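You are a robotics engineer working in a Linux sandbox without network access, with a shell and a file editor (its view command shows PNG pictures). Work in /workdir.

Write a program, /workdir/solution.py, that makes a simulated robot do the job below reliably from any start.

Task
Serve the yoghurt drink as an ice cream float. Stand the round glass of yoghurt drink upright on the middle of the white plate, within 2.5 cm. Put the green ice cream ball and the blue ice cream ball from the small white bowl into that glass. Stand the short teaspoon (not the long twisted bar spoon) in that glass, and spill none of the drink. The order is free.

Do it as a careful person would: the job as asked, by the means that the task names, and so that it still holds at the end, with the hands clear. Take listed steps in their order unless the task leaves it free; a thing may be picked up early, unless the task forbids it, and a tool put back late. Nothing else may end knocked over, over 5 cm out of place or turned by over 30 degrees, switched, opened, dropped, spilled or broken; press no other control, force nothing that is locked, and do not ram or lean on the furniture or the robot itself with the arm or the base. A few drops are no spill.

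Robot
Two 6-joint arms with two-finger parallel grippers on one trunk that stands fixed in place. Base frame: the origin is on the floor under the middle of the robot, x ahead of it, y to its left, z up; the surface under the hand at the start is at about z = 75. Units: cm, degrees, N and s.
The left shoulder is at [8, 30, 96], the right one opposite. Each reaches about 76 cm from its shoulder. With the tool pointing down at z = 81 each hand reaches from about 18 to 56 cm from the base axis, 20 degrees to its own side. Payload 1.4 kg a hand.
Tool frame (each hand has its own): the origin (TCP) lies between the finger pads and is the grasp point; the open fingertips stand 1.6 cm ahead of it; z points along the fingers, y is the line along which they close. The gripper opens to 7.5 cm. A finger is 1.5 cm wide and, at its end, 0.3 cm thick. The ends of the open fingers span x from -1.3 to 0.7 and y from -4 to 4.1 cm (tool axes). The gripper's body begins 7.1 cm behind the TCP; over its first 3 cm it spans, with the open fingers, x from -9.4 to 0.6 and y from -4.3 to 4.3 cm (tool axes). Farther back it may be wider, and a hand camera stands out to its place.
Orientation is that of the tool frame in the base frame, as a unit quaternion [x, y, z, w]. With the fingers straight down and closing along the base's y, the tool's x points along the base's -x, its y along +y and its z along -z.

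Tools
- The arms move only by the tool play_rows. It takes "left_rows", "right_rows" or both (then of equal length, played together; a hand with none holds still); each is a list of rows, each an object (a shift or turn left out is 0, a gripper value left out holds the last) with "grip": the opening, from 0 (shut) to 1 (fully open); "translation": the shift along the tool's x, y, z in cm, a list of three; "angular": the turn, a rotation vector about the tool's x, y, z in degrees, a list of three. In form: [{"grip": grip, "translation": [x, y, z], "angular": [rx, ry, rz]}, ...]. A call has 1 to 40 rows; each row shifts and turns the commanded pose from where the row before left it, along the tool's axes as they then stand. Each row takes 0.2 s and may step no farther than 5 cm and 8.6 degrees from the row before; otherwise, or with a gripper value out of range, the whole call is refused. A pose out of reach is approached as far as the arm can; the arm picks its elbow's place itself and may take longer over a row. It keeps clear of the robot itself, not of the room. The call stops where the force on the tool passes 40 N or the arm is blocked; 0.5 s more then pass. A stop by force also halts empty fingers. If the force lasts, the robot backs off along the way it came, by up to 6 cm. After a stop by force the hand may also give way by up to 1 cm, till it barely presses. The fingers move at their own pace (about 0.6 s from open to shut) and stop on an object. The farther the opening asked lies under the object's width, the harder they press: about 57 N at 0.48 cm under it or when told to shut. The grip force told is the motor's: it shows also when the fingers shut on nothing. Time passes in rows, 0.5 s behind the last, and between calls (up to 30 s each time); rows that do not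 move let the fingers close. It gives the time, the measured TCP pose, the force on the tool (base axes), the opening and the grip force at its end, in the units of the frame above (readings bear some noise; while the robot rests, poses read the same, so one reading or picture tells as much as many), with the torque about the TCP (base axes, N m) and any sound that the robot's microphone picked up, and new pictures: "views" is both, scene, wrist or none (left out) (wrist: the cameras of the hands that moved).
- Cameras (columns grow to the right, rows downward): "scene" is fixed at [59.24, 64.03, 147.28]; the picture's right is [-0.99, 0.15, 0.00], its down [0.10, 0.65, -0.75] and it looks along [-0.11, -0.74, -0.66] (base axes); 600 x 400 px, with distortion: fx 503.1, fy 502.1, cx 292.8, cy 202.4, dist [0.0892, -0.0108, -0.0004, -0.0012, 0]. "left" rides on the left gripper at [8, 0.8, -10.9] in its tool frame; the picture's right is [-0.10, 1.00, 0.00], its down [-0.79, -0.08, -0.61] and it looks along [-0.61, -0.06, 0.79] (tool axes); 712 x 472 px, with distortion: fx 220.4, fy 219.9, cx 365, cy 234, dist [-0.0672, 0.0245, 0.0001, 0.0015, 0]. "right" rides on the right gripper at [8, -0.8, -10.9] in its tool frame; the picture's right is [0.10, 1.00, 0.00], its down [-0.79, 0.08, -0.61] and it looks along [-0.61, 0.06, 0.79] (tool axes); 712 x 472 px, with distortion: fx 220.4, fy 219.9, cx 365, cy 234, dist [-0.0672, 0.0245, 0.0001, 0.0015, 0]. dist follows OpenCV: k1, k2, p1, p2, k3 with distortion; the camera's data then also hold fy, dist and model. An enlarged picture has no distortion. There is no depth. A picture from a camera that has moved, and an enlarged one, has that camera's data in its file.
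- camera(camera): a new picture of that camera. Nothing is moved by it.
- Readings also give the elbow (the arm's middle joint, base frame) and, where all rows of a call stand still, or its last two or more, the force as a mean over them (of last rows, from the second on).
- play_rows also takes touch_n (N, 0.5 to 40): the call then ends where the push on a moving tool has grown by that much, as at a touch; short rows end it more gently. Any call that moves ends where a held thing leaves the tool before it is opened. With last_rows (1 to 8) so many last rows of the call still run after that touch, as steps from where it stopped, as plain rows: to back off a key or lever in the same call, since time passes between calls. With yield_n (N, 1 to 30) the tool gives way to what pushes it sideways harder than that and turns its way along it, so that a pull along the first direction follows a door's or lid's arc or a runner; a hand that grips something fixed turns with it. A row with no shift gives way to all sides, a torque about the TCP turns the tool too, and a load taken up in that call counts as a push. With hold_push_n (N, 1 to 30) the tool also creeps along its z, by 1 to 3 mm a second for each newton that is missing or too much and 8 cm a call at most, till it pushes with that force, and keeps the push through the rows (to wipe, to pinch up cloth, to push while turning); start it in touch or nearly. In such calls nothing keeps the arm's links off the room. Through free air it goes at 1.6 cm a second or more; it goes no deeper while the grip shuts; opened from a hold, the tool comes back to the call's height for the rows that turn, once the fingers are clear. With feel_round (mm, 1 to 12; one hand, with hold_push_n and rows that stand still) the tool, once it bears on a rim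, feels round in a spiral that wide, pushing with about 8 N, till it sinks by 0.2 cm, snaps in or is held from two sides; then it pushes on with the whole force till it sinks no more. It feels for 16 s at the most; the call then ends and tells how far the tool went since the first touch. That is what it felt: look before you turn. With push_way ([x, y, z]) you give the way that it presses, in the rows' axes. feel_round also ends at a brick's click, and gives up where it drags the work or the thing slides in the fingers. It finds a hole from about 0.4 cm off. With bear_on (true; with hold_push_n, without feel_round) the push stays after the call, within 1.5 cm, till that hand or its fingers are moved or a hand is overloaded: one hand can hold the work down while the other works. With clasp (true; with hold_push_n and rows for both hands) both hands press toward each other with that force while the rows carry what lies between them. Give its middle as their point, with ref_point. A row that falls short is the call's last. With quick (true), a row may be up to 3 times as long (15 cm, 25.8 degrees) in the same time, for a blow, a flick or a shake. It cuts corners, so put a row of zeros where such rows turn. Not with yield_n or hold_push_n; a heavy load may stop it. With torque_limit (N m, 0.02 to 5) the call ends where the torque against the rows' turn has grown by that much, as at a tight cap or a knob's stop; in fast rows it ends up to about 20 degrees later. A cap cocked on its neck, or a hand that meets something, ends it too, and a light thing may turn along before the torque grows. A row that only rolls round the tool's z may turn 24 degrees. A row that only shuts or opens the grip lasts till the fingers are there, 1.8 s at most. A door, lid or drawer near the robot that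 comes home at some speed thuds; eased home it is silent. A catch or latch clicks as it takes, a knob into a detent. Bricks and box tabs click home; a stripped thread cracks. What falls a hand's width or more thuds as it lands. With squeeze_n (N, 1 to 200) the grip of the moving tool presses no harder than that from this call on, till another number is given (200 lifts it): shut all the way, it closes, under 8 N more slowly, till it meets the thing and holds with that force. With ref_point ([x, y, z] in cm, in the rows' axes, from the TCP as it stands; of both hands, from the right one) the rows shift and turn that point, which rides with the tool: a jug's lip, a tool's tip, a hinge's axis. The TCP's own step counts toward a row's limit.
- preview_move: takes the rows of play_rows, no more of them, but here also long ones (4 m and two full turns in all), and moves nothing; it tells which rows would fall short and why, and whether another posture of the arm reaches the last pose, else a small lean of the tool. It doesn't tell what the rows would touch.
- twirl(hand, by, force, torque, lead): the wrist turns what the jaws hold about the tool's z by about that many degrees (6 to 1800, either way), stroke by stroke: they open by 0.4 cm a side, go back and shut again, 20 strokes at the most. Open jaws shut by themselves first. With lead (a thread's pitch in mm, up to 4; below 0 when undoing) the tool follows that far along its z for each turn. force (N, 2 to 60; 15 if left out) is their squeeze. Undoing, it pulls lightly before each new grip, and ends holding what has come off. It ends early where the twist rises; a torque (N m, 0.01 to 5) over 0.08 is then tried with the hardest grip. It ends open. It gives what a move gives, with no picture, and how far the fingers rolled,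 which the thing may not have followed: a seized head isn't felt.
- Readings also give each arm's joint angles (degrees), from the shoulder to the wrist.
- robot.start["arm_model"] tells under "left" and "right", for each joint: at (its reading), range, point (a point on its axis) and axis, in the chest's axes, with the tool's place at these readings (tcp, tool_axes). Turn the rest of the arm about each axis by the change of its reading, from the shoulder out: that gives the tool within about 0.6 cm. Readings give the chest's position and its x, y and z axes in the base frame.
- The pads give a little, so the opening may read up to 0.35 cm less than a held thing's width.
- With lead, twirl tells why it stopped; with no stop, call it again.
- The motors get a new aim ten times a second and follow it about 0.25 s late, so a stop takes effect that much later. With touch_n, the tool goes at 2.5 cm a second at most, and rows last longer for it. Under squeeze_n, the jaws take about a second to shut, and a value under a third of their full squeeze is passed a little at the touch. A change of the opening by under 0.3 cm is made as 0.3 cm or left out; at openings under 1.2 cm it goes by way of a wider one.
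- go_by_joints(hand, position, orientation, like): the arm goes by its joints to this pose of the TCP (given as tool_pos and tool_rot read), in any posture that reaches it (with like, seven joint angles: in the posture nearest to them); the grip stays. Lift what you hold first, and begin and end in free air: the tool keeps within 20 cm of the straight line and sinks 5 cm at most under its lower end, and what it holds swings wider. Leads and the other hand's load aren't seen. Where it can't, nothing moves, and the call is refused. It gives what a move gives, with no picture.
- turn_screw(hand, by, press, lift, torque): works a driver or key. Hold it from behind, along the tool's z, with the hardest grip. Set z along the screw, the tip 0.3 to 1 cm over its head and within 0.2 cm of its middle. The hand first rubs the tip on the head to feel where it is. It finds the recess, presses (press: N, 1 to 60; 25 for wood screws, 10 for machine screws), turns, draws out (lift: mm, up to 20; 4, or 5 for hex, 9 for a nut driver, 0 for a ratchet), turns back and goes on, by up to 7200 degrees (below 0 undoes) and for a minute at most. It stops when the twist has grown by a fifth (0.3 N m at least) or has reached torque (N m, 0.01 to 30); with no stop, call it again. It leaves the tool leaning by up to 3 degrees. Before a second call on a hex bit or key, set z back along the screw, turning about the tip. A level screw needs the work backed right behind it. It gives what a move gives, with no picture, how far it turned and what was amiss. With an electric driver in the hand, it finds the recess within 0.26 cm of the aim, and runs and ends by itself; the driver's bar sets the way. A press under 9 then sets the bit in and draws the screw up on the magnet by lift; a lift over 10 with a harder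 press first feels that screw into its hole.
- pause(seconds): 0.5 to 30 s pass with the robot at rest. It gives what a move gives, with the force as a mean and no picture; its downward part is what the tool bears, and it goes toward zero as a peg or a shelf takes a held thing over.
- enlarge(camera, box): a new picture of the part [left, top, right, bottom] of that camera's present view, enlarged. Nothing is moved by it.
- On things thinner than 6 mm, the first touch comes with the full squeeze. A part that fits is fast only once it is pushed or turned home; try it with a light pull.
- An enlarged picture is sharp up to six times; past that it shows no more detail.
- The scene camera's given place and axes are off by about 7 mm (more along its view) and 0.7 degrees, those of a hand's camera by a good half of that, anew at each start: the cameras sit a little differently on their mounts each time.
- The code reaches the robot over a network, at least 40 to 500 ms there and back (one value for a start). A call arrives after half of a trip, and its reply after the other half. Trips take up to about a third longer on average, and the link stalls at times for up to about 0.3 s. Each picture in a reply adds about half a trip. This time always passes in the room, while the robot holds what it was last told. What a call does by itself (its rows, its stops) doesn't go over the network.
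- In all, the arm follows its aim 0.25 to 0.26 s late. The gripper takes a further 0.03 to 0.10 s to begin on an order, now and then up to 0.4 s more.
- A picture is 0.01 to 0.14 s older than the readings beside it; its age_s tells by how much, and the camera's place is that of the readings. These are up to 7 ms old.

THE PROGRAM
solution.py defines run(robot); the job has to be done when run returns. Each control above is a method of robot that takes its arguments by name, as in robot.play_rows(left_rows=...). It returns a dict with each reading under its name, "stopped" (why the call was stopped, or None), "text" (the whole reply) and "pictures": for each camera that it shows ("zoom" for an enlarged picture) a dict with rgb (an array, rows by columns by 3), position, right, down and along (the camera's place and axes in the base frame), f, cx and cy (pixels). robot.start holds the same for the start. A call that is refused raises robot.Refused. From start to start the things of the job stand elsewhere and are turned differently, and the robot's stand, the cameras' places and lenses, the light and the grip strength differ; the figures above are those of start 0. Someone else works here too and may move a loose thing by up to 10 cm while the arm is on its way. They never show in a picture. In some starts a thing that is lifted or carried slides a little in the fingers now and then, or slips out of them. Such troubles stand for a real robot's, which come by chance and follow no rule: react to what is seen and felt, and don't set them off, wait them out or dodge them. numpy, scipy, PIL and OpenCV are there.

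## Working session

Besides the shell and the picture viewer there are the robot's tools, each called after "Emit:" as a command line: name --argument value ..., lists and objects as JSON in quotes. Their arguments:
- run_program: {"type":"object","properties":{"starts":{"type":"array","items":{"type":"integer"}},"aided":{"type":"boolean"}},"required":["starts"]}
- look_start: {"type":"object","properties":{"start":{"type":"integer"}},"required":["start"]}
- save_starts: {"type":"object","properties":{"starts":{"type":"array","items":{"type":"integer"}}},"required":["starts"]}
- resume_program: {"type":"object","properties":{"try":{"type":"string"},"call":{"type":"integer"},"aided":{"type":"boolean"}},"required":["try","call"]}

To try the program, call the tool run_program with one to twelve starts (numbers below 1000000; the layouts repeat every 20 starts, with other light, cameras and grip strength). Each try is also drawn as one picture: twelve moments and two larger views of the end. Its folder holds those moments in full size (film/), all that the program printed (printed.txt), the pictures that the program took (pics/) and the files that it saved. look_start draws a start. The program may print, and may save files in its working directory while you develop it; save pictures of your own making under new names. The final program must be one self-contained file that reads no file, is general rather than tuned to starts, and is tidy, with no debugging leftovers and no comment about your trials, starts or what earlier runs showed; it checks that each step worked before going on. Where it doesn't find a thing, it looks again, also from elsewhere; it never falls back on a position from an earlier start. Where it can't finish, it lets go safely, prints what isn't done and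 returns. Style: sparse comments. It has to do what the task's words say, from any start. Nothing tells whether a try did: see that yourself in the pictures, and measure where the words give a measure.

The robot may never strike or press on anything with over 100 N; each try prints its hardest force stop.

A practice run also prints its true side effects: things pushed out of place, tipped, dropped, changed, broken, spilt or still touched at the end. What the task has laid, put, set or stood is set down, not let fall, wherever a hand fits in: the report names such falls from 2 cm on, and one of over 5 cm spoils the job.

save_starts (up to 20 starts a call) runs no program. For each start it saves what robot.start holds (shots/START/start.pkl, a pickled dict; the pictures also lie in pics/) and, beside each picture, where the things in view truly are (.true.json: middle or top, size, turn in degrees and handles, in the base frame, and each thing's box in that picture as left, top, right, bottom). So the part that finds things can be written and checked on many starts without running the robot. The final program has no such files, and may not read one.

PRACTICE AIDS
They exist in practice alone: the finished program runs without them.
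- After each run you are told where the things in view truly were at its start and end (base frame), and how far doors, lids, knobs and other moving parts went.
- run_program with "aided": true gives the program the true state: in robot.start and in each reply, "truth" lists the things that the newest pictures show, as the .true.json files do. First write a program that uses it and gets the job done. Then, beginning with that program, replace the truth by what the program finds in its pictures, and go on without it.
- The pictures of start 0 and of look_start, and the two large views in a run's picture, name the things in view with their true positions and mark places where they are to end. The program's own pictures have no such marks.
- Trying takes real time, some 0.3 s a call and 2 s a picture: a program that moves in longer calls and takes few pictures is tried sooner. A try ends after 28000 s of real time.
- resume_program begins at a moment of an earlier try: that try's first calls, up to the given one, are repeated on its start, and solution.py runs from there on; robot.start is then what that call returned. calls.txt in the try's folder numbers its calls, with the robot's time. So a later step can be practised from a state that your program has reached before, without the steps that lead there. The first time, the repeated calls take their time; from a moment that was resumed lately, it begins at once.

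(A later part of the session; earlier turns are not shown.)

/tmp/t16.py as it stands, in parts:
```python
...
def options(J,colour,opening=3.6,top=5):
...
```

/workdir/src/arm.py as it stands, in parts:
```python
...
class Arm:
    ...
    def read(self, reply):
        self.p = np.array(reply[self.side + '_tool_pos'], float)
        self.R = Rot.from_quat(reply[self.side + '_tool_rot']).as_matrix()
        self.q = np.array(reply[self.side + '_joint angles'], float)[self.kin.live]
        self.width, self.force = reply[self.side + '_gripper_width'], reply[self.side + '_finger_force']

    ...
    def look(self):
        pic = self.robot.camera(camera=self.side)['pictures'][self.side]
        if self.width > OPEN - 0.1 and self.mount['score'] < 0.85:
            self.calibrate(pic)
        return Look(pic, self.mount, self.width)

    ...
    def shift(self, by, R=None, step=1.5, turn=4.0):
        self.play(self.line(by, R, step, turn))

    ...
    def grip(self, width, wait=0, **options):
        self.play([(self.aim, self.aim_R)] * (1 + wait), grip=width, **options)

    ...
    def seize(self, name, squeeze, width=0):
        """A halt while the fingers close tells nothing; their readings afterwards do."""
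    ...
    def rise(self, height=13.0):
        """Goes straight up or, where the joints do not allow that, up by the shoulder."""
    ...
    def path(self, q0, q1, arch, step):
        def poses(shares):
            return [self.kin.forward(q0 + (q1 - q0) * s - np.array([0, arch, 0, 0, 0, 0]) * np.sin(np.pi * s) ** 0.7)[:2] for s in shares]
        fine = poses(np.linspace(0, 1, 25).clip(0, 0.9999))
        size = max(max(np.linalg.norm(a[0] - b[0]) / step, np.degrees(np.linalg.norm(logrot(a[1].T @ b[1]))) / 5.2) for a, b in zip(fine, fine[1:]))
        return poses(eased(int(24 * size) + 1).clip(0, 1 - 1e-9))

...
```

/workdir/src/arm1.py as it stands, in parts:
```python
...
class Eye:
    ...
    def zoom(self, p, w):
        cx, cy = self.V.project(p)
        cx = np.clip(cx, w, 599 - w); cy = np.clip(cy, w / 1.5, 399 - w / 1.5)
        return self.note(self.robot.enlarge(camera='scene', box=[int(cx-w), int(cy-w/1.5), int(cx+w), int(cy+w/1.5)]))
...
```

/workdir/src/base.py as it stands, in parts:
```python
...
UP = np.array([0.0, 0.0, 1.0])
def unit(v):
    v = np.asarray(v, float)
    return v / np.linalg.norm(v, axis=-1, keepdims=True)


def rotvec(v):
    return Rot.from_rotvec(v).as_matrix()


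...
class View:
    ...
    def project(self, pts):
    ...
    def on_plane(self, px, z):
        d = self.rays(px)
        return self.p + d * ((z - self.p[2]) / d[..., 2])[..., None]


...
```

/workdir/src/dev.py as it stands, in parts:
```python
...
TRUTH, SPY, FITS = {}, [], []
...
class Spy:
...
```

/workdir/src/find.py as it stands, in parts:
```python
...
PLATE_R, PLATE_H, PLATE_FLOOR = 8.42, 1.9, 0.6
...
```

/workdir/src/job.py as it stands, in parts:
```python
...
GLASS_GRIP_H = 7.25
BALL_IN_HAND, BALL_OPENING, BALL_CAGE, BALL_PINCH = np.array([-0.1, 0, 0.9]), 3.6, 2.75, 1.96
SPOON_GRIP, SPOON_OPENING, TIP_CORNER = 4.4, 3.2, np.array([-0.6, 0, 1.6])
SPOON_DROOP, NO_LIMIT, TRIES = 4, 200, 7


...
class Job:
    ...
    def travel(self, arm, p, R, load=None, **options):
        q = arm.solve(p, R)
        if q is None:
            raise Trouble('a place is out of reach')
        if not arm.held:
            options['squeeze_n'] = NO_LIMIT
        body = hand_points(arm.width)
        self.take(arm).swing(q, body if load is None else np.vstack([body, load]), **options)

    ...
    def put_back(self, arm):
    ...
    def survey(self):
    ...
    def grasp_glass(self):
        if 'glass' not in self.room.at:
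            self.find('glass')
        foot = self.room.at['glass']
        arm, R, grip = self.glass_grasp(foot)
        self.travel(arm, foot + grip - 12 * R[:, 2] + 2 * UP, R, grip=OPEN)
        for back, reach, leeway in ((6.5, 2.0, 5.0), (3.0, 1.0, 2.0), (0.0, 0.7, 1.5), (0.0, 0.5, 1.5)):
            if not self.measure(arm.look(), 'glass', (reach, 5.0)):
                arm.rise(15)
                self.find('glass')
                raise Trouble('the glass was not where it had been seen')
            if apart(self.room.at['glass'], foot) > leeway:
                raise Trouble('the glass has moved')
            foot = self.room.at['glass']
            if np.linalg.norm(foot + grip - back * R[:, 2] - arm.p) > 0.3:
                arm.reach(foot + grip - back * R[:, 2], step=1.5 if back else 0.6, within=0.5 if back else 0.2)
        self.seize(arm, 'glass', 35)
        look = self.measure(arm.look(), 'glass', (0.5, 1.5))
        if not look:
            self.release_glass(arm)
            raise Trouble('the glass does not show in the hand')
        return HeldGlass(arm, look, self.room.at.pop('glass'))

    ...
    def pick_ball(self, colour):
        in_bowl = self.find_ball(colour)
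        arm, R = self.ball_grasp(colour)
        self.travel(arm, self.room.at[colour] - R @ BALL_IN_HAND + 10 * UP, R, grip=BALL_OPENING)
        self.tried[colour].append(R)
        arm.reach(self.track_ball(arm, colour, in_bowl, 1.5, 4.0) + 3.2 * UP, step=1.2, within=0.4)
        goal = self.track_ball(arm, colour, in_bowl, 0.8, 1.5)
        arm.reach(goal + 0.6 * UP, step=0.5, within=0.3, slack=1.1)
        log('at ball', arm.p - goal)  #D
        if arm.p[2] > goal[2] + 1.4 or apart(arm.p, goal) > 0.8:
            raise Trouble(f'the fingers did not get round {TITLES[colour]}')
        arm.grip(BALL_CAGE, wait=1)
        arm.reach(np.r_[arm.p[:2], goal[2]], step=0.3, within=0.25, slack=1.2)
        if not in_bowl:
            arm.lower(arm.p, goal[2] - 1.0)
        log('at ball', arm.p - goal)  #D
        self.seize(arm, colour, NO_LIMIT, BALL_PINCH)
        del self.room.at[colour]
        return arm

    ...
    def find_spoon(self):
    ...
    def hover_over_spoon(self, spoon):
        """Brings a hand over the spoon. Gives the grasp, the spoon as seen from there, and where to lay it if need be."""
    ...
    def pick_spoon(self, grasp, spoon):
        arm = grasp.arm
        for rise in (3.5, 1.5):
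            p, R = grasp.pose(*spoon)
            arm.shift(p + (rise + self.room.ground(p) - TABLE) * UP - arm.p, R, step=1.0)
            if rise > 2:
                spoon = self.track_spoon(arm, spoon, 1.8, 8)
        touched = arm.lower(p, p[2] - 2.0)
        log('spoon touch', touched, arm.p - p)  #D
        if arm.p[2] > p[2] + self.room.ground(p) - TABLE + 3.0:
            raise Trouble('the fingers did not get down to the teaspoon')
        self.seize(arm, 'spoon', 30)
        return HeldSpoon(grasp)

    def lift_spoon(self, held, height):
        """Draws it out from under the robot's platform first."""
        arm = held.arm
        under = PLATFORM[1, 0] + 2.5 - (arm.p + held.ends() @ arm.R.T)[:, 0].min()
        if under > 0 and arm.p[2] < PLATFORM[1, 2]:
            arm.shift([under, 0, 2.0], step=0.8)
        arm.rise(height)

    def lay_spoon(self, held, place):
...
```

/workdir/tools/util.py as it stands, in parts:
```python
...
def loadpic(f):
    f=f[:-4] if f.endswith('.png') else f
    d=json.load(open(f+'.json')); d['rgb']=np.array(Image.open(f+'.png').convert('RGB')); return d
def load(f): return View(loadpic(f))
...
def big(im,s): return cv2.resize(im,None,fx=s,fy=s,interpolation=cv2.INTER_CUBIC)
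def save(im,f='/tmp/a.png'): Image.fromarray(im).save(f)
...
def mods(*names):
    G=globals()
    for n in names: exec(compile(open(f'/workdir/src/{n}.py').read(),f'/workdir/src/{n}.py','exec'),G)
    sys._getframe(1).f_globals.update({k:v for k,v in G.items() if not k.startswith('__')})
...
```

Emit:
resume_program --try "015_start14" --call 59

```text
start 14: the program ran to its end; ended at 233 s after 121 calls; force stops 0; side effects: ball green broken; picture: runs/022_start14/film.png
truly, at the start (base frame, cm): round glass middle [70.2, -10.9, 79.6], turned -90.0 degrees; side plate middle [27.4, -4.3, 76.0], turned 16.0 degrees; green ice cream ball middle [33.0, -31.0, 76.7], turned -90.0 degrees; blue ice cream ball middle [35.0, -27.0, 76.7], turned -90.0 degrees; teaspoon middle [24.2, 15.3, 75.7], turned -152.0 degrees; glass top [70.2, -10.9, 75.4], turned -90.0 degrees; small bowl middle [34.0, -29.0, 77.3], turned -90.0 degrees; mug middle [42.0, 29.5, 79.7], turned 110.0 degrees; paper straw middle [42.3, 48.1, 85.8], turned -84.0 degrees; tall glass middle [44.0, 40.0, 82.5], turned -90.0 degrees; paper straw middle [43.5, 48.5, 85.8], turned -50.0 degrees; paper straw middle [44.3, 49.1, 85.8], turned -37.0 degrees; paper straw middle [44.7, 49.8, 85.8], turned -26.0 degrees; paper straw middle [39.5, 53.0, 85.8], turned 145.0 degrees; paper straw middle [45.0, 50.7, 85.8], turned -14.0 degrees; paper straw middle [40.2, 53.6, 85.8], turned 134.0 degrees
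truly, at the end (base frame, cm): round glass middle [27.7, -4.4, 80.2], turned -23.0 degrees; side plate middle [27.4, -4.3, 76.0], turned 16.0 degrees; green ice cream ball middle [32.7, -31.1, 76.5], turned -90.0 degrees; blue ice cream ball middle [34.9, -27.0, 76.7], turned -90.0 degrees; teaspoon middle [24.2, 15.3, 75.7], turned -152.0 degrees; small bowl middle [33.8, -29.1, 77.3], turned -91.0 degrees; paper straw middle [39.5, 53.0, 85.8], turned 145.0 degrees; paper straw middle [40.2, 53.6, 85.8], turned 134.0 degrees; paper straw middle [42.3, 48.1, 85.8], turned -84.0 degrees; paper straw middle [43.5, 48.5, 85.8], turned -50.0 degrees; paper straw middle [44.2, 53.2, 85.8], turned 48.0 degrees; paper straw middle [44.3, 49.1, 85.8], turned -37.0 degrees; paper straw middle [44.7, 49.8, 85.8], turned -26.0 degrees; bar spoon middle [38.0, -55.0, 75.4], turned -90.0 degrees; paper straw middle [44.8, 52.1, 85.8], turned 15.0 degrees; paper straw middle [45.0, 50.7, 85.8], turned -14.0 degrees
C2 squeeze 1 to 2.15 | 2.21/0.7 2.14/1.3H 2.09/1.5 2.12/1.4 2.14/1.1H 2.09/1.4 2.12/1.6 2.14/1.3H 2.09/1.8 2.12/1.6 2.14/1.9H 2.09/1.9H 2.12/1.7H 2.23/0.9 2.09/2.1 2.11/1.3 2.14/0.6H 2.09/1.8 2.21/1.3 2.12/1.5H 2.09/2.4 2.11/1.8 2.14/1.0H 2.09/1.9 2.12/1.4 2.14/1.4H 2.09/1.7H 2.12/1.8H 2.14/1.5H 2.09/2.4 2.21/1.2 2.12/1.9H 2.09/1.7 2.20/0.8 2.21/0.9 2.07/2.2H 2.20/1.2 2.21/0.7 2.21/1.2 2.07/2.0H 2.20/1.0 2.12/1.4 2.07/2.4 2.20/0.5 2.12/1.8H [32.55, -31.3, 77.7]
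C1 moving 2.2 | 2.05/2.4 2.03/2.4 2.03/2.6 2.03/2.8 2.02/2.6 2.03/2.5 2.03/2.1 2.03/2.2 2.07/2.5 2.20/1.0H 2.21/0.9 2.23/0.1 2.23/0.1 2.23/0.2 2.23/0.0 BROKE
```

```bash
cd /workdir && cat > solution.py <<'EOF'
import numpy as np
from scipy.spatial.transform import Rotation as Rot
def run(robot):
    def show(tag, r):
        t = [t for t in r.get('truth', []) if t['name'] == 'teaspoon']
        print(tag, r['left_tool_pos'], r['left_gripper_width'], r['left_finger_force'], r['stopped'], t and (t[0]['centre'], t[0]['yaw'], t[0]['tilt'], t[0]['foot_top_z']))
    R = Rot.from_quat(robot.start['left_tool_rot']).as_matrix()
    show('start', robot.camera(camera='left'))
    robot.enlarge(camera='left', box=[280, 150, 460, 270])
    for k in range(9):
        show(k, robot.play_rows(left_rows=[{'translation': (R.T @ [0, 0, 0.8]).tolist()}] * 2, views='wrist'))
        if k in (1, 4):
            robot.enlarge(camera='left', box=[280, 150, 460, 270])
    show('wait', robot.pause(seconds=5))
    show('end', robot.camera(camera='left'))
EOF
```

```text
(no output)
```

Emit:
resume_program --try "015_start14" --call 122 --aided true

```text
start 14: the program crashed; ended at 199 s after 1 calls; force stops 0; side effects: small spoon is still touched; picture: runs/023_start14/film.png
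truly, at the start (base frame, cm): round glass middle [70.2, -10.9, 79.6], turned -90.0 degrees; side plate middle [27.4, -4.3, 76.0], turned 16.0 degrees; green ice cream ball middle [33.0, -31.0, 76.7], turned -90.0 degrees; blue ice cream ball middle [35.0, -27.0, 76.7], turned -90.0 degrees; teaspoon middle [24.2, 15.3, 75.7], turned -152.0 degrees; glass top [70.2, -10.9, 75.4], turned -90.0 degrees; small bowl middle [34.0, -29.0, 77.3], turned -90.0 degrees; mug middle [42.0, 29.5, 79.7], turned 110.0 degrees; paper straw middle [42.3, 48.1, 85.8], turned -84.0 degrees; tall glass middle [44.0, 40.0, 82.5], turned -90.0 degrees; paper straw middle [43.5, 48.5, 85.8], turned -50.0 degrees; paper straw middle [44.3, 49.1, 85.8], turned -37.0 degrees; paper straw middle [44.7, 49.8, 85.8], turned -26.0 degrees; paper straw middle [39.5, 53.0, 85.8], turned 145.0 degrees; paper straw middle [45.0, 50.7, 85.8], turned -14.0 degrees; paper straw middle [40.2, 53.6, 85.8], turned 134.0 degrees
truly, at the end (base frame, cm): round glass middle [27.7, -4.4, 80.2], turned -23.0 degrees; side plate middle [27.4, -4.3, 76.0], turned 16.0 degrees; teaspoon middle [23.8, 16.0, 76.5], turned -145.0 degrees; glass top [27.7, -4.4, 76.0], turned -23.0 degrees; mug middle [42.0, 29.5, 79.7], turned 110.0 degrees; tall glass middle [44.0, 40.0, 82.5], turned -90.0 degrees; opened yoghurt bottle middle [56.5, 20.0, 79.9], turned 80.0 degrees; bar spoon middle [38.0, -55.0, 75.4], turned -90.0 degrees; crumpled foil lid middle [60.1, 13.2, 75.3], turned -38.0 degrees; paper straw middle [42.3, 48.1, 85.8], turned -84.0 degrees; paper straw middle [43.5, 48.5, 85.8], turned -50.0 degrees; small bowl middle [34.0, -29.0, 77.3], turned -90.0 degrees; paper straw middle [44.3, 49.1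, 85.8], turned -37.0 degrees; pint glass middle [42.0, 51.1, 82.5], turned -90.0 degrees; paper straw middle [44.7, 49.8, 85.8], turned -26.0 degrees; paper straw middle [39.5, 53.0, 85.8], turned 145.0 degrees
truly, parts that move: kitchen scale tare button slides from 0 (shut) to 2 (open) mm: -0 at the start, -0 to -0 on the way, -0 at the end
Traceback (most recent call last):
  File "solution.py", line 8, in run
    show('start', robot.camera(camera='left'))
    ~~~~^^^^^^^^^^^^^^^^^^^^^^^^^^^^^^^^^^^^^^
  File "solution.py", line 6, in show
    print(tag, r['left_tool_pos'], r['left_gripper_width'], r['left_finger_force'], r['stopped'], t and (t[0]['centre'], t[0]['yaw'], t[0]['tilt'], t[0]['foot_top_z']))
               ~^^^^^^^^^^^^^^^^^
KeyError: 'left_tool_pos'
```

```bash
cd /workdir && sed -i "s/r\['left_tool_pos'\], r\['left_gripper_width'\], r\['left_finger_force'\], r\['stopped'\]/r.get('left_tool_pos'), r.get('left_gripper_width'), r.get('left_finger_force'), r.get('stopped')/" solution.py
```

```text
(no output)
```

Emit:
resume_program --try "015_start14" --call 122 --aided true

```text
start 14: the program ran to its end; ended at 216 s after 15 calls; force stops 0; side effects: small spoon is still touched; picture: runs/024_start14/film.png
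truly, at the start (base frame, cm): round glass middle [70.2, -10.9, 79.6], turned -90.0 degrees; side plate middle [27.4, -4.3, 76.0], turned 16.0 degrees; green ice cream ball middle [33.0, -31.0, 76.7], turned -90.0 degrees; blue ice cream ball middle [35.0, -27.0, 76.7], turned -90.0 degrees; teaspoon middle [24.2, 15.3, 75.7], turned -152.0 degrees; glass top [70.2, -10.9, 75.4], turned -90.0 degrees; small bowl middle [34.0, -29.0, 77.3], turned -90.0 degrees; mug middle [42.0, 29.5, 79.7], turned 110.0 degrees; paper straw middle [42.3, 48.1, 85.8], turned -84.0 degrees; tall glass middle [44.0, 40.0, 82.5], turned -90.0 degrees; paper straw middle [43.5, 48.5, 85.8], turned -50.0 degrees; paper straw middle [44.3, 49.1, 85.8], turned -37.0 degrees; paper straw middle [44.7, 49.8, 85.8], turned -26.0 degrees; paper straw middle [39.5, 53.0, 85.8], turned 145.0 degrees; paper straw middle [45.0, 50.7, 85.8], turned -14.0 degrees; paper straw middle [40.2, 53.6, 85.8], turned 134.0 degrees
truly, at the end (base frame, cm): round glass middle [27.7, -4.4, 80.2], turned -23.0 degrees; side plate middle [27.4, -4.3, 76.0], turned 16.0 degrees; teaspoon middle [23.7, 15.8, 89.2], turned -145.0 degrees; glass top [27.7, -4.4, 76.0], turned -23.0 degrees; mug middle [42.0, 29.5, 79.7], turned 110.0 degrees; tall glass middle [44.0, 40.0, 82.5], turned -90.0 degrees; opened yoghurt bottle middle [56.5, 20.0, 79.9], turned 80.0 degrees; bar spoon middle [38.0, -55.0, 75.4], turned -90.0 degrees; paper straw middle [42.3, 48.1, 85.8], turned -84.0 degrees; paper straw middle [43.5, 48.5, 85.8], turned -50.0 degrees; paper straw middle [44.3, 49.1, 85.8], turned -37.0 degrees; crumpled foil lid middle [60.1, 13.2, 75.3], turned -38.0 degrees; small bowl middle [34.0, -29.0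, 77.3], turned -90.0 degrees; paper straw middle [44.7, 49.8, 85.8], turned -26.0 degrees; pint glass middle [42.0, 51.1, 82.5], turned -90.0 degrees; paper straw middle [39.5, 53.0, 85.8], turned 145.0 degrees
start None None None None ([23.8, 16.0, 76.5], -145.0, 89, [74.1, 78.8])
0 [27.47, 17.83, 77.0] 0.22 32.0 None ([23.9, 15.8, 76.7], -145.0, 90, [74.4, 79.0])
1 [27.38, 17.85, 78.47] 0.22 31.2 None ([23.8, 15.8, 78.1], -145.0, 90, [75.8, 80.4])
2 [27.29, 17.85, 79.91] 0.22 32.6 None ([23.7, 15.8, 79.5], -145.0, 90, [77.3, 81.8])
3 [27.3, 17.82, 81.55] 0.22 31.4 None ([23.7, 15.7, 81.2], -145.0, 90, [78.9, 83.5])
4 [27.31, 17.89, 83.21] 0.22 31.7 None ([23.7, 15.8, 82.8], -145.0, 90, [80.6, 85.1])
5 [27.29, 17.89, 84.69] 0.22 31.4 None ([23.7, 15.8, 84.3], -145.0, 90, [82.1, 86.6])
6 [27.28, 17.91, 86.31] 0.22 31.5 None ([23.7, 15.8, 85.9], -145.0, 90, [83.7, 88.2])
7 [27.37, 17.93, 87.97] 0.22 31.8 None ([23.7, 15.7, 87.6], -145.0, 90, [85.3, 89.9])
8 [27.35, 17.95, 89.59] 0.22 32.2 None ([23.7, 15.8, 89.2], -145.0, 90, [86.9, 91.5])
wait [27.37, 17.94, 89.61] 0.22 31.9 None ([23.7, 15.8, 89.2], -145.0, 90, [87.0, 91.5])
end None None None None ([23.7, 15.8, 89.2], -145.0, 90, [87.0, 91.5])
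```

```bash
cd /workdir && ls runs/024_start14/pics | head -40 | tr '\n' ' '; python3 - <<'EOF'
import glob,numpy as np,cv2
from PIL import Image
fs=sorted(glob.glob('/workdir/runs/024_start14/pics/*zoom.png'))
ims=[cv2.resize(np.array(Image.open(f).convert('RGB')),(540,360),interpolation=cv2.INTER_AREA) for f in fs[-3:]]
Image.fromarray(np.hstack(ims)).save('/tmp/a.png'); print(fs)
EOF
grep -h -A1 "spoon touch" runs/01[35]_start*/moves.txt | grep -o "w=[0-9.]* [0-9.]*" | tr '\n' ';'
```

```text
153_left.json 153_left.png 154_zoom.json 154_zoom.png 155_left.json 155_left.png 156_left.json 156_left.png 157_zoom.json 157_zoom.png 158_left.json 158_left.png 159_left.json 159_left.png 160_left.json 160_left.png 161_zoom.json 161_zoom.png 162_left.json 162_left.png 164_left.json 164_left.png 165_left.json 165_left.png 166_left.json 166_left.png 168_left.json 168_left.png ['/workdir/runs/024_start14/pics/154_zoom.png', '/workdir/runs/024_start14/pics/157_zoom.png', '/workdir/runs/024_start14/pics/161_zoom.png']
w=0.55 33.5;w=0.74 34.4;w=0.55 32.6;w=0.76 41.6;w=0.71 33.6;w=0.31 31.7;w=0.54 29.6;w=0.75 40.6;w=0.58 31.1;w=0.73 41.5;w=0.55 32.3;w=0.74 38.9;w=0.78 36.0;w=0.77 38.7;w=0.58 29.3;w=0.78 38.2;w=0.75 31.7;w=0.82 30.2;w=0.53 30.5;w=0.74 31.2;w=0.72 39.7;w=0.59 31.2;w=0.71 29.3;w=0.74 34.0;w=0.6 32.0;w=0.76 40.3;w=0.73 36.6;
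```

View /tmp/a.png

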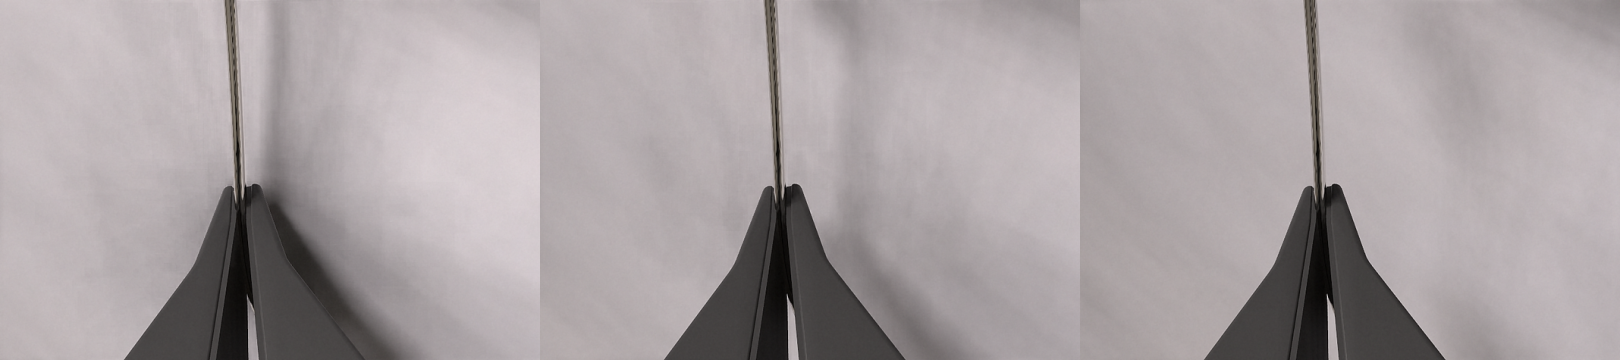

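```bash
cd /workdir && python3 - <<'EOF'
import re
p='src/job.py'; s=open(p).read()
s=s.replace("3.6, 2.75, 1.96\n","3.6, 2.75, 2.12\n")
s=s.replace("SPOON_DROOP, NO_LIMIT, TRIES = 4, 200, 7\n","SPOON_DROOP, TRIES = 4, 7\nGLASS_SQUEEZE, BALL_SQUEEZE, SPOON_SQUEEZE = 35, 1, 12\n")
s=s.replace("""        if not arm.held:
            options['squeeze_n'] = NO_LIMIT
""","")
s=s.replace("self.seize(arm, 'glass', 35)","self.seize(arm, 'glass', GLASS_SQUEEZE)")
s=s.replace("arm.grip(BALL_CAGE, wait=1)","arm.grip(BALL_CAGE, wait=1, squeeze_n=BALL_SQUEEZE)")
s=s.replace("self.seize(arm, colour, NO_LIMIT, BALL_PINCH)","self.seize(arm, colour, BALL_SQUEEZE, BALL_PINCH)")
s=s.replace("self.seize(arm, 'spoon', 30)","self.seize(arm, 'spoon', SPOON_SQUEEZE)")
open(p,'w').write(s)
EOF
cat > src/e6.py <<'EOF'


def run(robot):
    global SPOON_SQUEEZE
    robot = Spy(robot)
    job = Job(robot)
    job.survey()
    job.room.at['glass'] = job.room.at['plate'] + PLATE_FLOOR * UP
    for squeeze in (7, 12, 7, 18, 12, 7):
        try:
            grasp, spoon, place = job.hover_over_spoon(job.find_spoon())
            if place is not None:
                SPOON_SQUEEZE = 12
                held = job.pick_spoon(grasp, spoon)
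                print('turn grip', held.arm.width, held.arm.force)
                job.lay_spoon(held, place)
                grasp, spoon, place = job.hover_over_spoon(job.find_spoon())
            SPOON_SQUEEZE = squeeze
            job.last_seen['spoon'] = spoon[0]
            held = job.pick_spoon(grasp, spoon)
            arm, out = held.arm, []
            def note(tag, look=False):
                if look:
                    held.look()
                    t = TRUTH['teaspoon']
                    tag += f" tilt{t['tilt']} dz{t['centre'][2] - arm.p[2]:.1f}"
                out.append(f'{tag} {arm.width}/{arm.force}')
            try:
                note('shut')
                job.lift_spoon(held, 14)
                note('up', True)
                R = arm.aim_R
                arm.shift(4 * UP, R @ rotvec([0, -0.3, 0]))
                arm.shift(-4 * UP, R)
                arm.read(robot.pause(seconds=20))
                note('later', True)
                job.put_back(arm)
            finally:
                print(squeeze, grasp.arm.side, grasp[1:], ' | '.join(out))
        except Trouble as trouble:
            print('   trouble', trouble)
        for arm in job.arms:
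            arm.held = None
            arm.rise()
EOF
cd src; cat base.py find.py fit.py see.py arm.py room.py dev.py job.py e6.py > ../solution.py
```

```text
(no output)
```

Emit:
run_program --starts '[2,14,9]' --aided true

```text
start 2: the program ran to its end; ended at 561 s after 231 calls; force stops 0; side effects: none; picture: runs/025_start2/film.png
truly, at the start (base frame, cm): round glass middle [70.2, -5.9, 79.6], turned -90.0 degrees; side plate middle [26.8, -4.8, 76.0], turned -89.0 degrees; green ice cream ball middle [33.0, -26.0, 76.7], turned -90.0 degrees; blue ice cream ball middle [35.0, -22.0, 76.7], turned -90.0 degrees; teaspoon middle [42.2, 17.7, 75.7], turned 167.0 degrees; glass top [70.2, -5.9, 75.4], turned -90.0 degrees; mug middle [42.0, 34.5, 79.7], turned 110.0 degrees; small bowl middle [34.0, -24.0, 77.3], turned -90.0 degrees; tall glass middle [44.0, 45.0, 82.5], turned -90.0 degrees; paper straw middle [42.3, 53.1, 85.8], turned -84.0 degrees; paper straw middle [43.5, 53.5, 85.8], turned -50.0 degrees; paper straw middle [44.3, 54.1, 85.8], turned -37.0 degrees; paper straw middle [44.7, 54.8, 85.8], turned -26.0 degrees; paper straw middle [39.5, 58.0, 85.8], turned 145.0 degrees; paper straw middle [45.0, 55.7, 85.8], turned -14.0 degrees; paper straw middle [40.2, 58.6, 85.8], turned 134.0 degrees
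truly, at the end (base frame, cm): round glass middle [70.2, -5.9, 79.6], turned -90.0 degrees; side plate middle [26.8, -4.8, 76.0], turned -89.0 degrees; green ice cream ball middle [33.0, -26.0, 76.7], turned -90.0 degrees; blue ice cream ball middle [35.0, -22.0, 76.7], turned -90.0 degrees; teaspoon middle [40.9, 9.1, 75.8], turned -111.0 degrees; glass top [70.2, -5.9, 75.4], turned -90.0 degrees; opened yoghurt bottle middle [56.5, 25.0, 79.9], turned 80.0 degrees; mug middle [42.0, 34.5, 79.7], turned 110.0 degrees; crumpled foil lid middle [60.1, 18.2, 75.3], turned -38.0 degrees; bar spoon middle [38.0, -50.0, 75.4], turned -90.0 degrees; foil lid of the white yoghurt bottle middle [72.9, 6.0, 84.6]; tall glass middle [44.0, 45.0, 82.5], turned -90.0 degrees; white yoghurt bottle middle [72.6, 5.9, 79.9], turned 110.0 degrees; foil lid of the dark blue yoghurt bottle middle [75.9, 0.2, 84.6]; dark blue yoghurt bottle middle [75.6, 0.2, 79.9], turned 99.0 degrees; foil lid of the frosted yoghurt bottle middle [78.9, 4.9, 84.6]
truly, parts that move: syrup pump slides from 0 (shut) to 13 (open) mm: -0 at the start, -0 to -0 on the way, -0 at the end
   trouble the teaspoon is not where it was
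turn grip 0.61 49.8
12 right (-4.4, 25, 1, 0) shut 0.76/42.4 | up tilt5 dz-0.9 0.76/42.3 | later tilt7 dz-1.4 0.76/42.5
7 right (-4.4, 25, 1, 0) shut 0.81/29.7
   trouble the right arm halted: stopped in row 10 (right hand): the held thing left the tool; the commanded pose is now the measured one
18 right (-4.4, 25, 1, 0) shut 0.79/19.6 | up tilt22 dz-0.9 0.79/19.2
   trouble the right hand lost its load
turn grip 0.61 14.0
12 left (-4.4, 15, 1, 0) shut 0.89/8.8 | up tilt177 dz-1.3 0.89/9.5 | later tilt176 dz-1.3 0.89/9.5
7 left (-4.4, 20, 1, 0) shut 0.89/8.4 | up tilt177 dz-1.3 0.89/8.2 | later tilt170 dz-1.9 0.89/8.0

start 14: the program ran to its end; ended at 503 s after 240 calls; force stops 0; side effects: none; picture: runs/025_start14/film.png
truly, at the start (base frame, cm): round glass middle [70.2, -10.9, 79.6], turned -90.0 degrees; side plate middle [27.4, -4.3, 76.0], turned 16.0 degrees; green ice cream ball middle [33.0, -31.0, 76.7], turned -90.0 degrees; blue ice cream ball middle [35.0, -27.0, 76.7], turned -90.0 degrees; teaspoon middle [24.2, 15.3, 75.7], turned -152.0 degrees; glass top [70.2, -10.9, 75.4], turned -90.0 degrees; small bowl middle [34.0, -29.0, 77.3], turned -90.0 degrees; mug middle [42.0, 29.5, 79.7], turned 110.0 degrees; paper straw middle [42.3, 48.1, 85.8], turned -84.0 degrees; tall glass middle [44.0, 40.0, 82.5], turned -90.0 degrees; paper straw middle [43.5, 48.5, 85.8], turned -50.0 degrees; paper straw middle [44.3, 49.1, 85.8], turned -37.0 degrees; paper straw middle [44.7, 49.8, 85.8], turned -26.0 degrees; paper straw middle [39.5, 53.0, 85.8], turned 145.0 degrees; paper straw middle [45.0, 50.7, 85.8], turned -14.0 degrees; paper straw middle [40.2, 53.6, 85.8], turned 134.0 degrees
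truly, at the end (base frame, cm): round glass middle [70.2, -10.9, 79.6], turned -90.0 degrees; side plate middle [27.4, -4.3, 76.0], turned 16.0 degrees; green ice cream ball middle [33.0, -31.0, 76.7], turned -90.0 degrees; blue ice cream ball middle [35.0, -27.0, 76.7], turned -90.0 degrees; teaspoon middle [34.6, 21.4, 75.8], turned 107.0 degrees; glass top [70.2, -10.9, 75.4], turned -90.0 degrees; mug middle [42.0, 29.5, 79.7], turned 110.0 degrees; opened yoghurt bottle middle [56.5, 20.0, 79.9], turned 80.0 degrees; tall glass middle [44.0, 40.0, 82.5], turned -90.0 degrees; crumpled foil lid middle [60.1, 13.2, 75.3], turned -38.0 degrees; paper straw middle [42.3, 48.1, 85.8], turned -84.0 degrees; bar spoon middle [38.0, -55.0, 75.4], turned -90.0 degrees; paper straw middle [43.5, 48.5, 85.8], turned -50.0 degrees; paper straw middle [44.3, 49.1, 85.8], turned -37.0 degrees; paper straw middle [44.7, 49.8, 85.8], turned -26.0 degrees; paper straw middle [45.0, 50.7, 85.8], turned -14.0 degrees
7 left (-4.4, 15, 1, 0) shut 0.76/29.6 | up tilt7 dz-1.1 0.76/29.4 | later tilt7 dz-1.1 0.76/29.0
12 left (-4.4, 15, 1, 0) shut 0.77/13.4 | up tilt7 dz-1.1 0.77/12.7 | later tilt9 dz-1.4 0.77/13.2
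7 left (-4.4, 15, 1, 0) shut 0.77/8.2 | up tilt19 dz-1.2 0.77/8.6 | later tilt20 dz-1.2 0.77/8.7
18 left (-4.4, 15, 1, 0) shut 0.74/41.2 | up tilt15 dz-1.1 0.74/40.6
   trouble the left arm halted: stopped in row 5 (left hand): the held thing left the tool; the commanded pose is now the measured one
turn grip 0.56 8.2
12 left (-4.4, 25, 1, 0) shut 0.83/27.7 | up tilt176 dz-1.2 0.83/27.0 | later tilt175 dz-1.4 0.83/27.2
7 left (-4.4, 25, 1, 0) shut 0.81/36.0 | up tilt176 dz-1.2 0.81/35.5 | later tilt175 dz-1.3 0.81/35.5

start 9: the program ran to its end; ended at 319 s after 146 calls; force stops 0; side effects: none; picture: runs/025_start9/film.png
truly, at the start (base frame, cm): round glass middle [71.5, 34.9, 79.6], turned -45.0 degrees; side plate middle [46.5, 14.2, 76.0], turned -161.0 degrees; green ice cream ball middle [59.4, -5.7, 76.7], turned -45.0 degrees; blue ice cream ball middle [58.0, -1.4, 76.7], turned -45.0 degrees; teaspoon middle [24.7, 15.3, 75.7], turned -130.0 degrees; glass top [71.5, 34.9, 75.4], turned -45.0 degrees; mug middle [23.0, 43.5, 79.7], turned 155.0 degrees; opened yoghurt bottle middle [40.0, 47.0, 79.9], turned 125.0 degrees; small bowl middle [58.7, -3.5, 77.3], turned -45.0 degrees; tall glass middle [17.0, 52.3, 82.5], turned -45.0 degrees; paper straw middle [10.0, 56.8, 85.8], turned -39.0 degrees; foil lid of the white yoghurt bottle middle [65.0, 45.2, 84.6]; paper straw middle [10.6, 58.0, 85.8], turned -5.0 degrees; paper straw middle [10.7, 58.9, 85.8], turned 8.0 degrees
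truly, at the end (base frame, cm): round glass middle [71.5, 34.9, 79.6], turned -45.0 degrees; side plate middle [46.5, 14.2, 76.0], turned -161.0 degrees; green ice cream ball middle [59.4, -5.7, 76.7], turned -45.0 degrees; blue ice cream ball middle [58.0, -1.4, 76.7], turned -45.0 degrees; teaspoon middle [33.5, 19.1, 75.7], turned -138.0 degrees; mug middle [23.0, 43.5, 79.7], turned 155.0 degrees; opened yoghurt bottle middle [40.0, 47.0, 79.9], turned 125.0 degrees; small bowl middle [58.7, -3.5, 77.3], turned -45.0 degrees; tall glass middle [17.0, 52.3, 82.5], turned -45.0 degrees; foil lid of the white yoghurt bottle middle [65.0, 45.2, 84.6]; white yoghurt bottle middle [64.8, 44.9, 79.9], turned 155.0 degrees; foil lid of the dark blue yoghurt bottle middle [71.2, 43.2, 84.6]; dark blue yoghurt bottle middle [71.0, 42.9, 79.9], turned 144.0 degrees; foil lid of the frosted yoghurt bottle middle [70.0, 48.6, 84.6]; frosted yoghurt bottle middle [69.8, 48.4, 79.9], turned 145.0 degrees; paper straw middle [10.6, 58.0, 85.8], turned -5.0 degrees
truly, parts that move: syrup pump slides from 0 (shut) to 13 (open) mm: -0 at the start, -0 to -0 on the way, -0 at the end
   trouble the teaspoon is not where it was
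12 left (-4.4, 25, 1, 0) shut 0.79/20.8 | up tilt1 dz-1.3 0.79/19.8 | later tilt2 dz-1.4 0.79/20.4
7 left (-4.4, 25, 1, 0) shut 0.76/35.3 | up tilt9 dz-1.3 0.76/35.8 | later tilt9 dz-1.4 0.76/35.2
18 left (-4.4, 10, 1, 0) shut 0.76/38.3 | up tilt14 dz-1.1 0.76/38.5 | later tilt14 dz-1.2 0.76/38.4
   trouble the teaspoon is not where it was
   trouble the teaspoon is not where it was
```

```bash
cd /workdir; python3 - <<'EOF'
import sys; sys.path.insert(0,'/workdir/tools')
from util import *
mods('base','find','fit','see','arm','room')
pic=loadpic('runs/024_start14/pics/166_left.png'); V=View(pic)
im=big(V.rgb[20:260,280:440],4)
# rectified onto the level plane through the spoon
g=np.arange(-9,9,0.02); h=np.arange(-2.5,2.5,0.02)
R=V.R; c=V.on_plane(np.array([355.,130.]),89.1); e=V.on_plane(np.array([358.,210.]),89.1); u=unit(c-e); v=np.cross(UP,u)
P=e+5*u+g[:,None,None]*u+h[None,:,None]*v; px=V.project(P).astype(np.float32)
r=cv2.remap(V.rgb,px[...,0],px[...,1],cv2.INTER_CUBIC)
r[::50,:12]=(255,0,0); r[:8,::50]=(255,0,0)
o=np.zeros((960,640+250,3),np.uint8); o[:,:640]=im; o[:900,640:]=r
save(o)
EOF
python3 - <<'EOF'
import json
for t in json.load(open('/workdir/shots/14/pics/000_left.true.json'))['things']:
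    if 'teaspoon' in t['name']: print(t)
EOF
grep -h "fit spoon\|trouble\|spoon plan" runs/025_start9/moves.txt | cut -c1-150 | tail -32
```

```text
{'name': 'teaspoon', 'centre': [24.2, 15.3, 75.7], 'size': [14.0, 2.9, 1.4], 'yaw': -152.0, 'tilt': 0, 'foot_top_z': [75.0, 76.4], 'handles': [[25.9, 16.2, 75.7]], 'box': [222, 44, 302, 135]}
[14 33s] fit spoon [24.47 15.14 75.  ] -126 score 0.65 d=[-0.23 -0.16  0.  ] 4 tcp [22.97 18.3  91.7 ]
[18 45s] fit spoon [24.22 15.14 75.  ] -131 score 0.7 d=[-0.48 -0.16  0.  ] -1 tcp [27.37 18.83 86.73]
[18 45s] spoon plan left (-4.4, 25, 1, 0) False True
[20 48s] fit spoon [25.67 14.97 75.  ] -137 score 0.03 d=[-7.93 -5.03  0.1 ] -2 tcp [27.25 18.48 80.45]
[20 48s] fit spoon [11.42  2.34 75.  ] -127 score 0.0 d=[-22.18 -17.66   0.1 ] 8 tcp [27.25 18.48 80.45]
[20 48s] fit spoon [11.42  8.34 75.  ] -125 score 0.0 d=[-22.18 -11.66   0.1 ] 10 tcp [27.25 18.48 80.45]
[23 56s] fit spoon [33.59 19.14 75.  ] -132 score 0.64 d=[-0.01 -0.86  0.1 ] 3 tcp [22.71 18.33 91.71]
[27 67s] fit spoon [33.22 19.89 75.  ] -137 score 0.72 d=[-0.38 -0.11  0.1 ] -2 tcp [36.51 22.53 86.85]
[27 67s] spoon plan left (-4.4, 25, 1, 0) False True
[29 70s] fit spoon [33.17 20.09 75.  ] -139 score 0.65 d=[-0.43  0.09  0.1 ] -4 tcp [36.75 22.86 80.5 ]
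[60 134s] fit spoon [33.17 19.34 75.  ] -138 score 0.6 d=[-0.53 -0.26  0.1 ] -3 tcp [29.88 21.29 93.54]
[64 143s] fit spoon [33.29 19.47 75.  ] -136 score 0.69 d=[-0.41 -0.13  0.1 ] -1 tcp [36.42 22.38 86.83]
[64 143s] spoon plan left (-4.4, 25, 1, 0) False True
[66 146s] fit spoon [33.24 19.67 75.  ] -139 score 0.62 d=[-0.46  0.07  0.1 ] -4 tcp [36.68 22.61 80.5 ]
[93 207s] fit spoon [33.24 20.17 75.  ] -150 score 0.48 d=[-0.56  1.27  0.3 ] -13 tcp [30.06 20.94 93.54]
[97 216s] fit spoon [33.12 19.04 75.  ] -135 score 0.58 d=[-0.68  0.14  0.3 ] 2 tcp [36.68 22.25 86.84]
[97 216s] spoon plan left (-4.4, 10, 1, 0) False True
[99 219s] fit spoon [33.57 19.37 75.  ] -139 score 0.54 d=[-0.23  0.47  0.3 ] -2 tcp [36.18 21.83 80.41]
[126 280s] fit spoon [32.94 18.87 75.  ] -138 score 0.62 d=[-0.56 -0.23  0.1 ] 0 tcp [30.23 20.78 93.49]
[130 290s] fit spoon [32.94 18.99 75.  ] -143 score 0.68 d=[-0.56 -0.11  0.1 ] -5 tcp [36.17 21.97 86.81]
[130 290s] spoon plan left (-4.4, 25, 1, 0) False False
[132 292s] fit spoon [32.82 19.12 75.  ] -143 score 0.68 d=[-0.68  0.02  0.1 ] -5 tcp [36.11 21.59 86.46]
[132 292s] spoon plan left (-4.4, 10, 1, 0) False True
[134 295s] fit spoon [20.02  6.32 75.  ] -151 score 0.0 d=[-13.48 -12.78   0.1 ] -13 tcp [36.36 21.52 80.82]
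[137 301s] fit spoon [33.07 18.87 75.  ] -138 score 0.66 d=[-0.43 -0.23  0.1 ] 0 tcp [29.58 20.47 93.46]
[141 311s] fit spoon [32.94 18.99 75.  ] -143 score 0.68 d=[-0.56 -0.11  0.1 ] -5 tcp [36.3  22.01 86.88]
[141 311s] spoon plan left (-4.4, 25, 1, 0) False False
[143 313s] fit spoon [32.69 18.99 75.  ] -143 score 0.69 d=[-0.81 -0.11  0.1 ] -5 tcp [36.14 21.59 86.54]
[143 313s] spoon plan left (-4.4, 10, 1, 0) False True
[145 316s] fit spoon [19.89  6.19 75.  ] -151 score 0.0 d=[-13.61 -12.91   0.1 ] -13 tcp [36.17 21.34 80.79]
```

View /tmp/a.png

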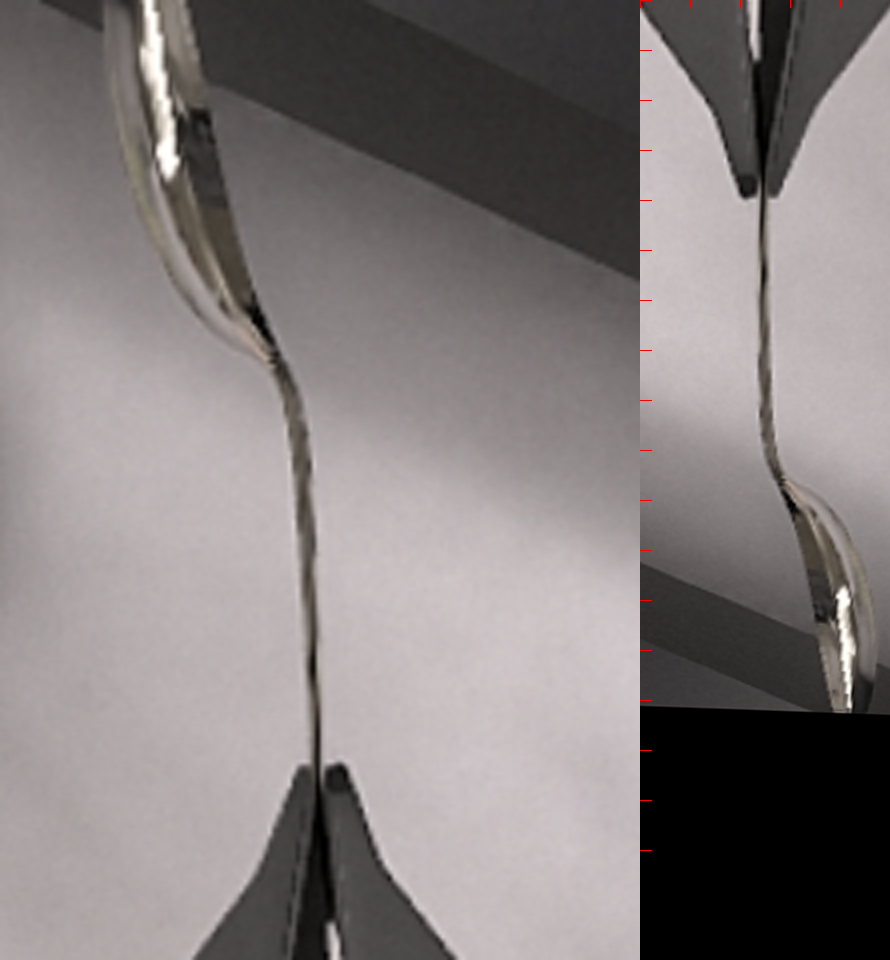

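```bash
cd /workdir && cat > src/e6.py <<'EOF'


def run(robot):
    global SPOON_SQUEEZE, SPOON_GRIP
    robot = Spy(robot)
    job = Job(robot)
    job.survey()
    job.room.at['glass'] = job.room.at['plate'] + PLATE_FLOOR * UP
    SPOON_SQUEEZE, SPOON_GRIP = 7, 3.9
    for cycle in range(4):
        try:
            grasp, spoon, place = job.hover_over_spoon(job.find_spoon())
            if place is not None:
                held = job.pick_spoon(grasp, spoon)
                job.lay_spoon(held, place)
                grasp, spoon, place = job.hover_over_spoon(job.find_spoon())
            job.last_seen['spoon'] = spoon[0]
            held = job.pick_spoon(grasp, spoon)
            arm, out = held.arm, []
            def note(tag, look=True):
                if look:
                    robot.camera(camera=arm.side)
                    t = TRUTH['teaspoon']
                    tag += f" t{t['tilt']}" + (f" dz{t['centre'][2] - arm.p[2]:.1f}" if arm.p[2] > 80 else '')
                out.append(f'{tag} {arm.width}/{arm.force}')
            try:
                note('shut')
                for squeeze, under in ((7, None), (7, 0.09), (200, 0.09), (12, 0.09))[:None if cycle % 2 else 3]:
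                    w = arm.width + arm.force / 1200
                    arm.held = None
                    arm.grip(w + 0.5, wait=1, squeeze_n=squeeze)
                    try:
                        arm.grip(w - under if under else 0, wait=3)
                    except Halted:
                        out.append('HALT')
                    note(f's{squeeze}' + ('p' if under else ''))
                arm.held = 'spoon'
                job.lift_spoon(held, 12)
                note('up')
                R = arm.aim_R
                arm.shift(3 * UP, R @ rotvec([0, -0.3, 0]))
                arm.shift(-3 * UP, R)
                arm.read(robot.pause(seconds=15))
                note('later')
                job.put_back(arm)
            finally:
                print(grasp.arm.side, grasp.slant, ' | '.join(out))
        except Trouble as trouble:
            print('   trouble', trouble)
        for arm in job.arms:
            arm.held = None
            arm.rise()
EOF
cd src; cat base.py find.py fit.py see.py arm.py room.py dev.py job.py e6.py > ../solution.py
```

```text
(no output)
```

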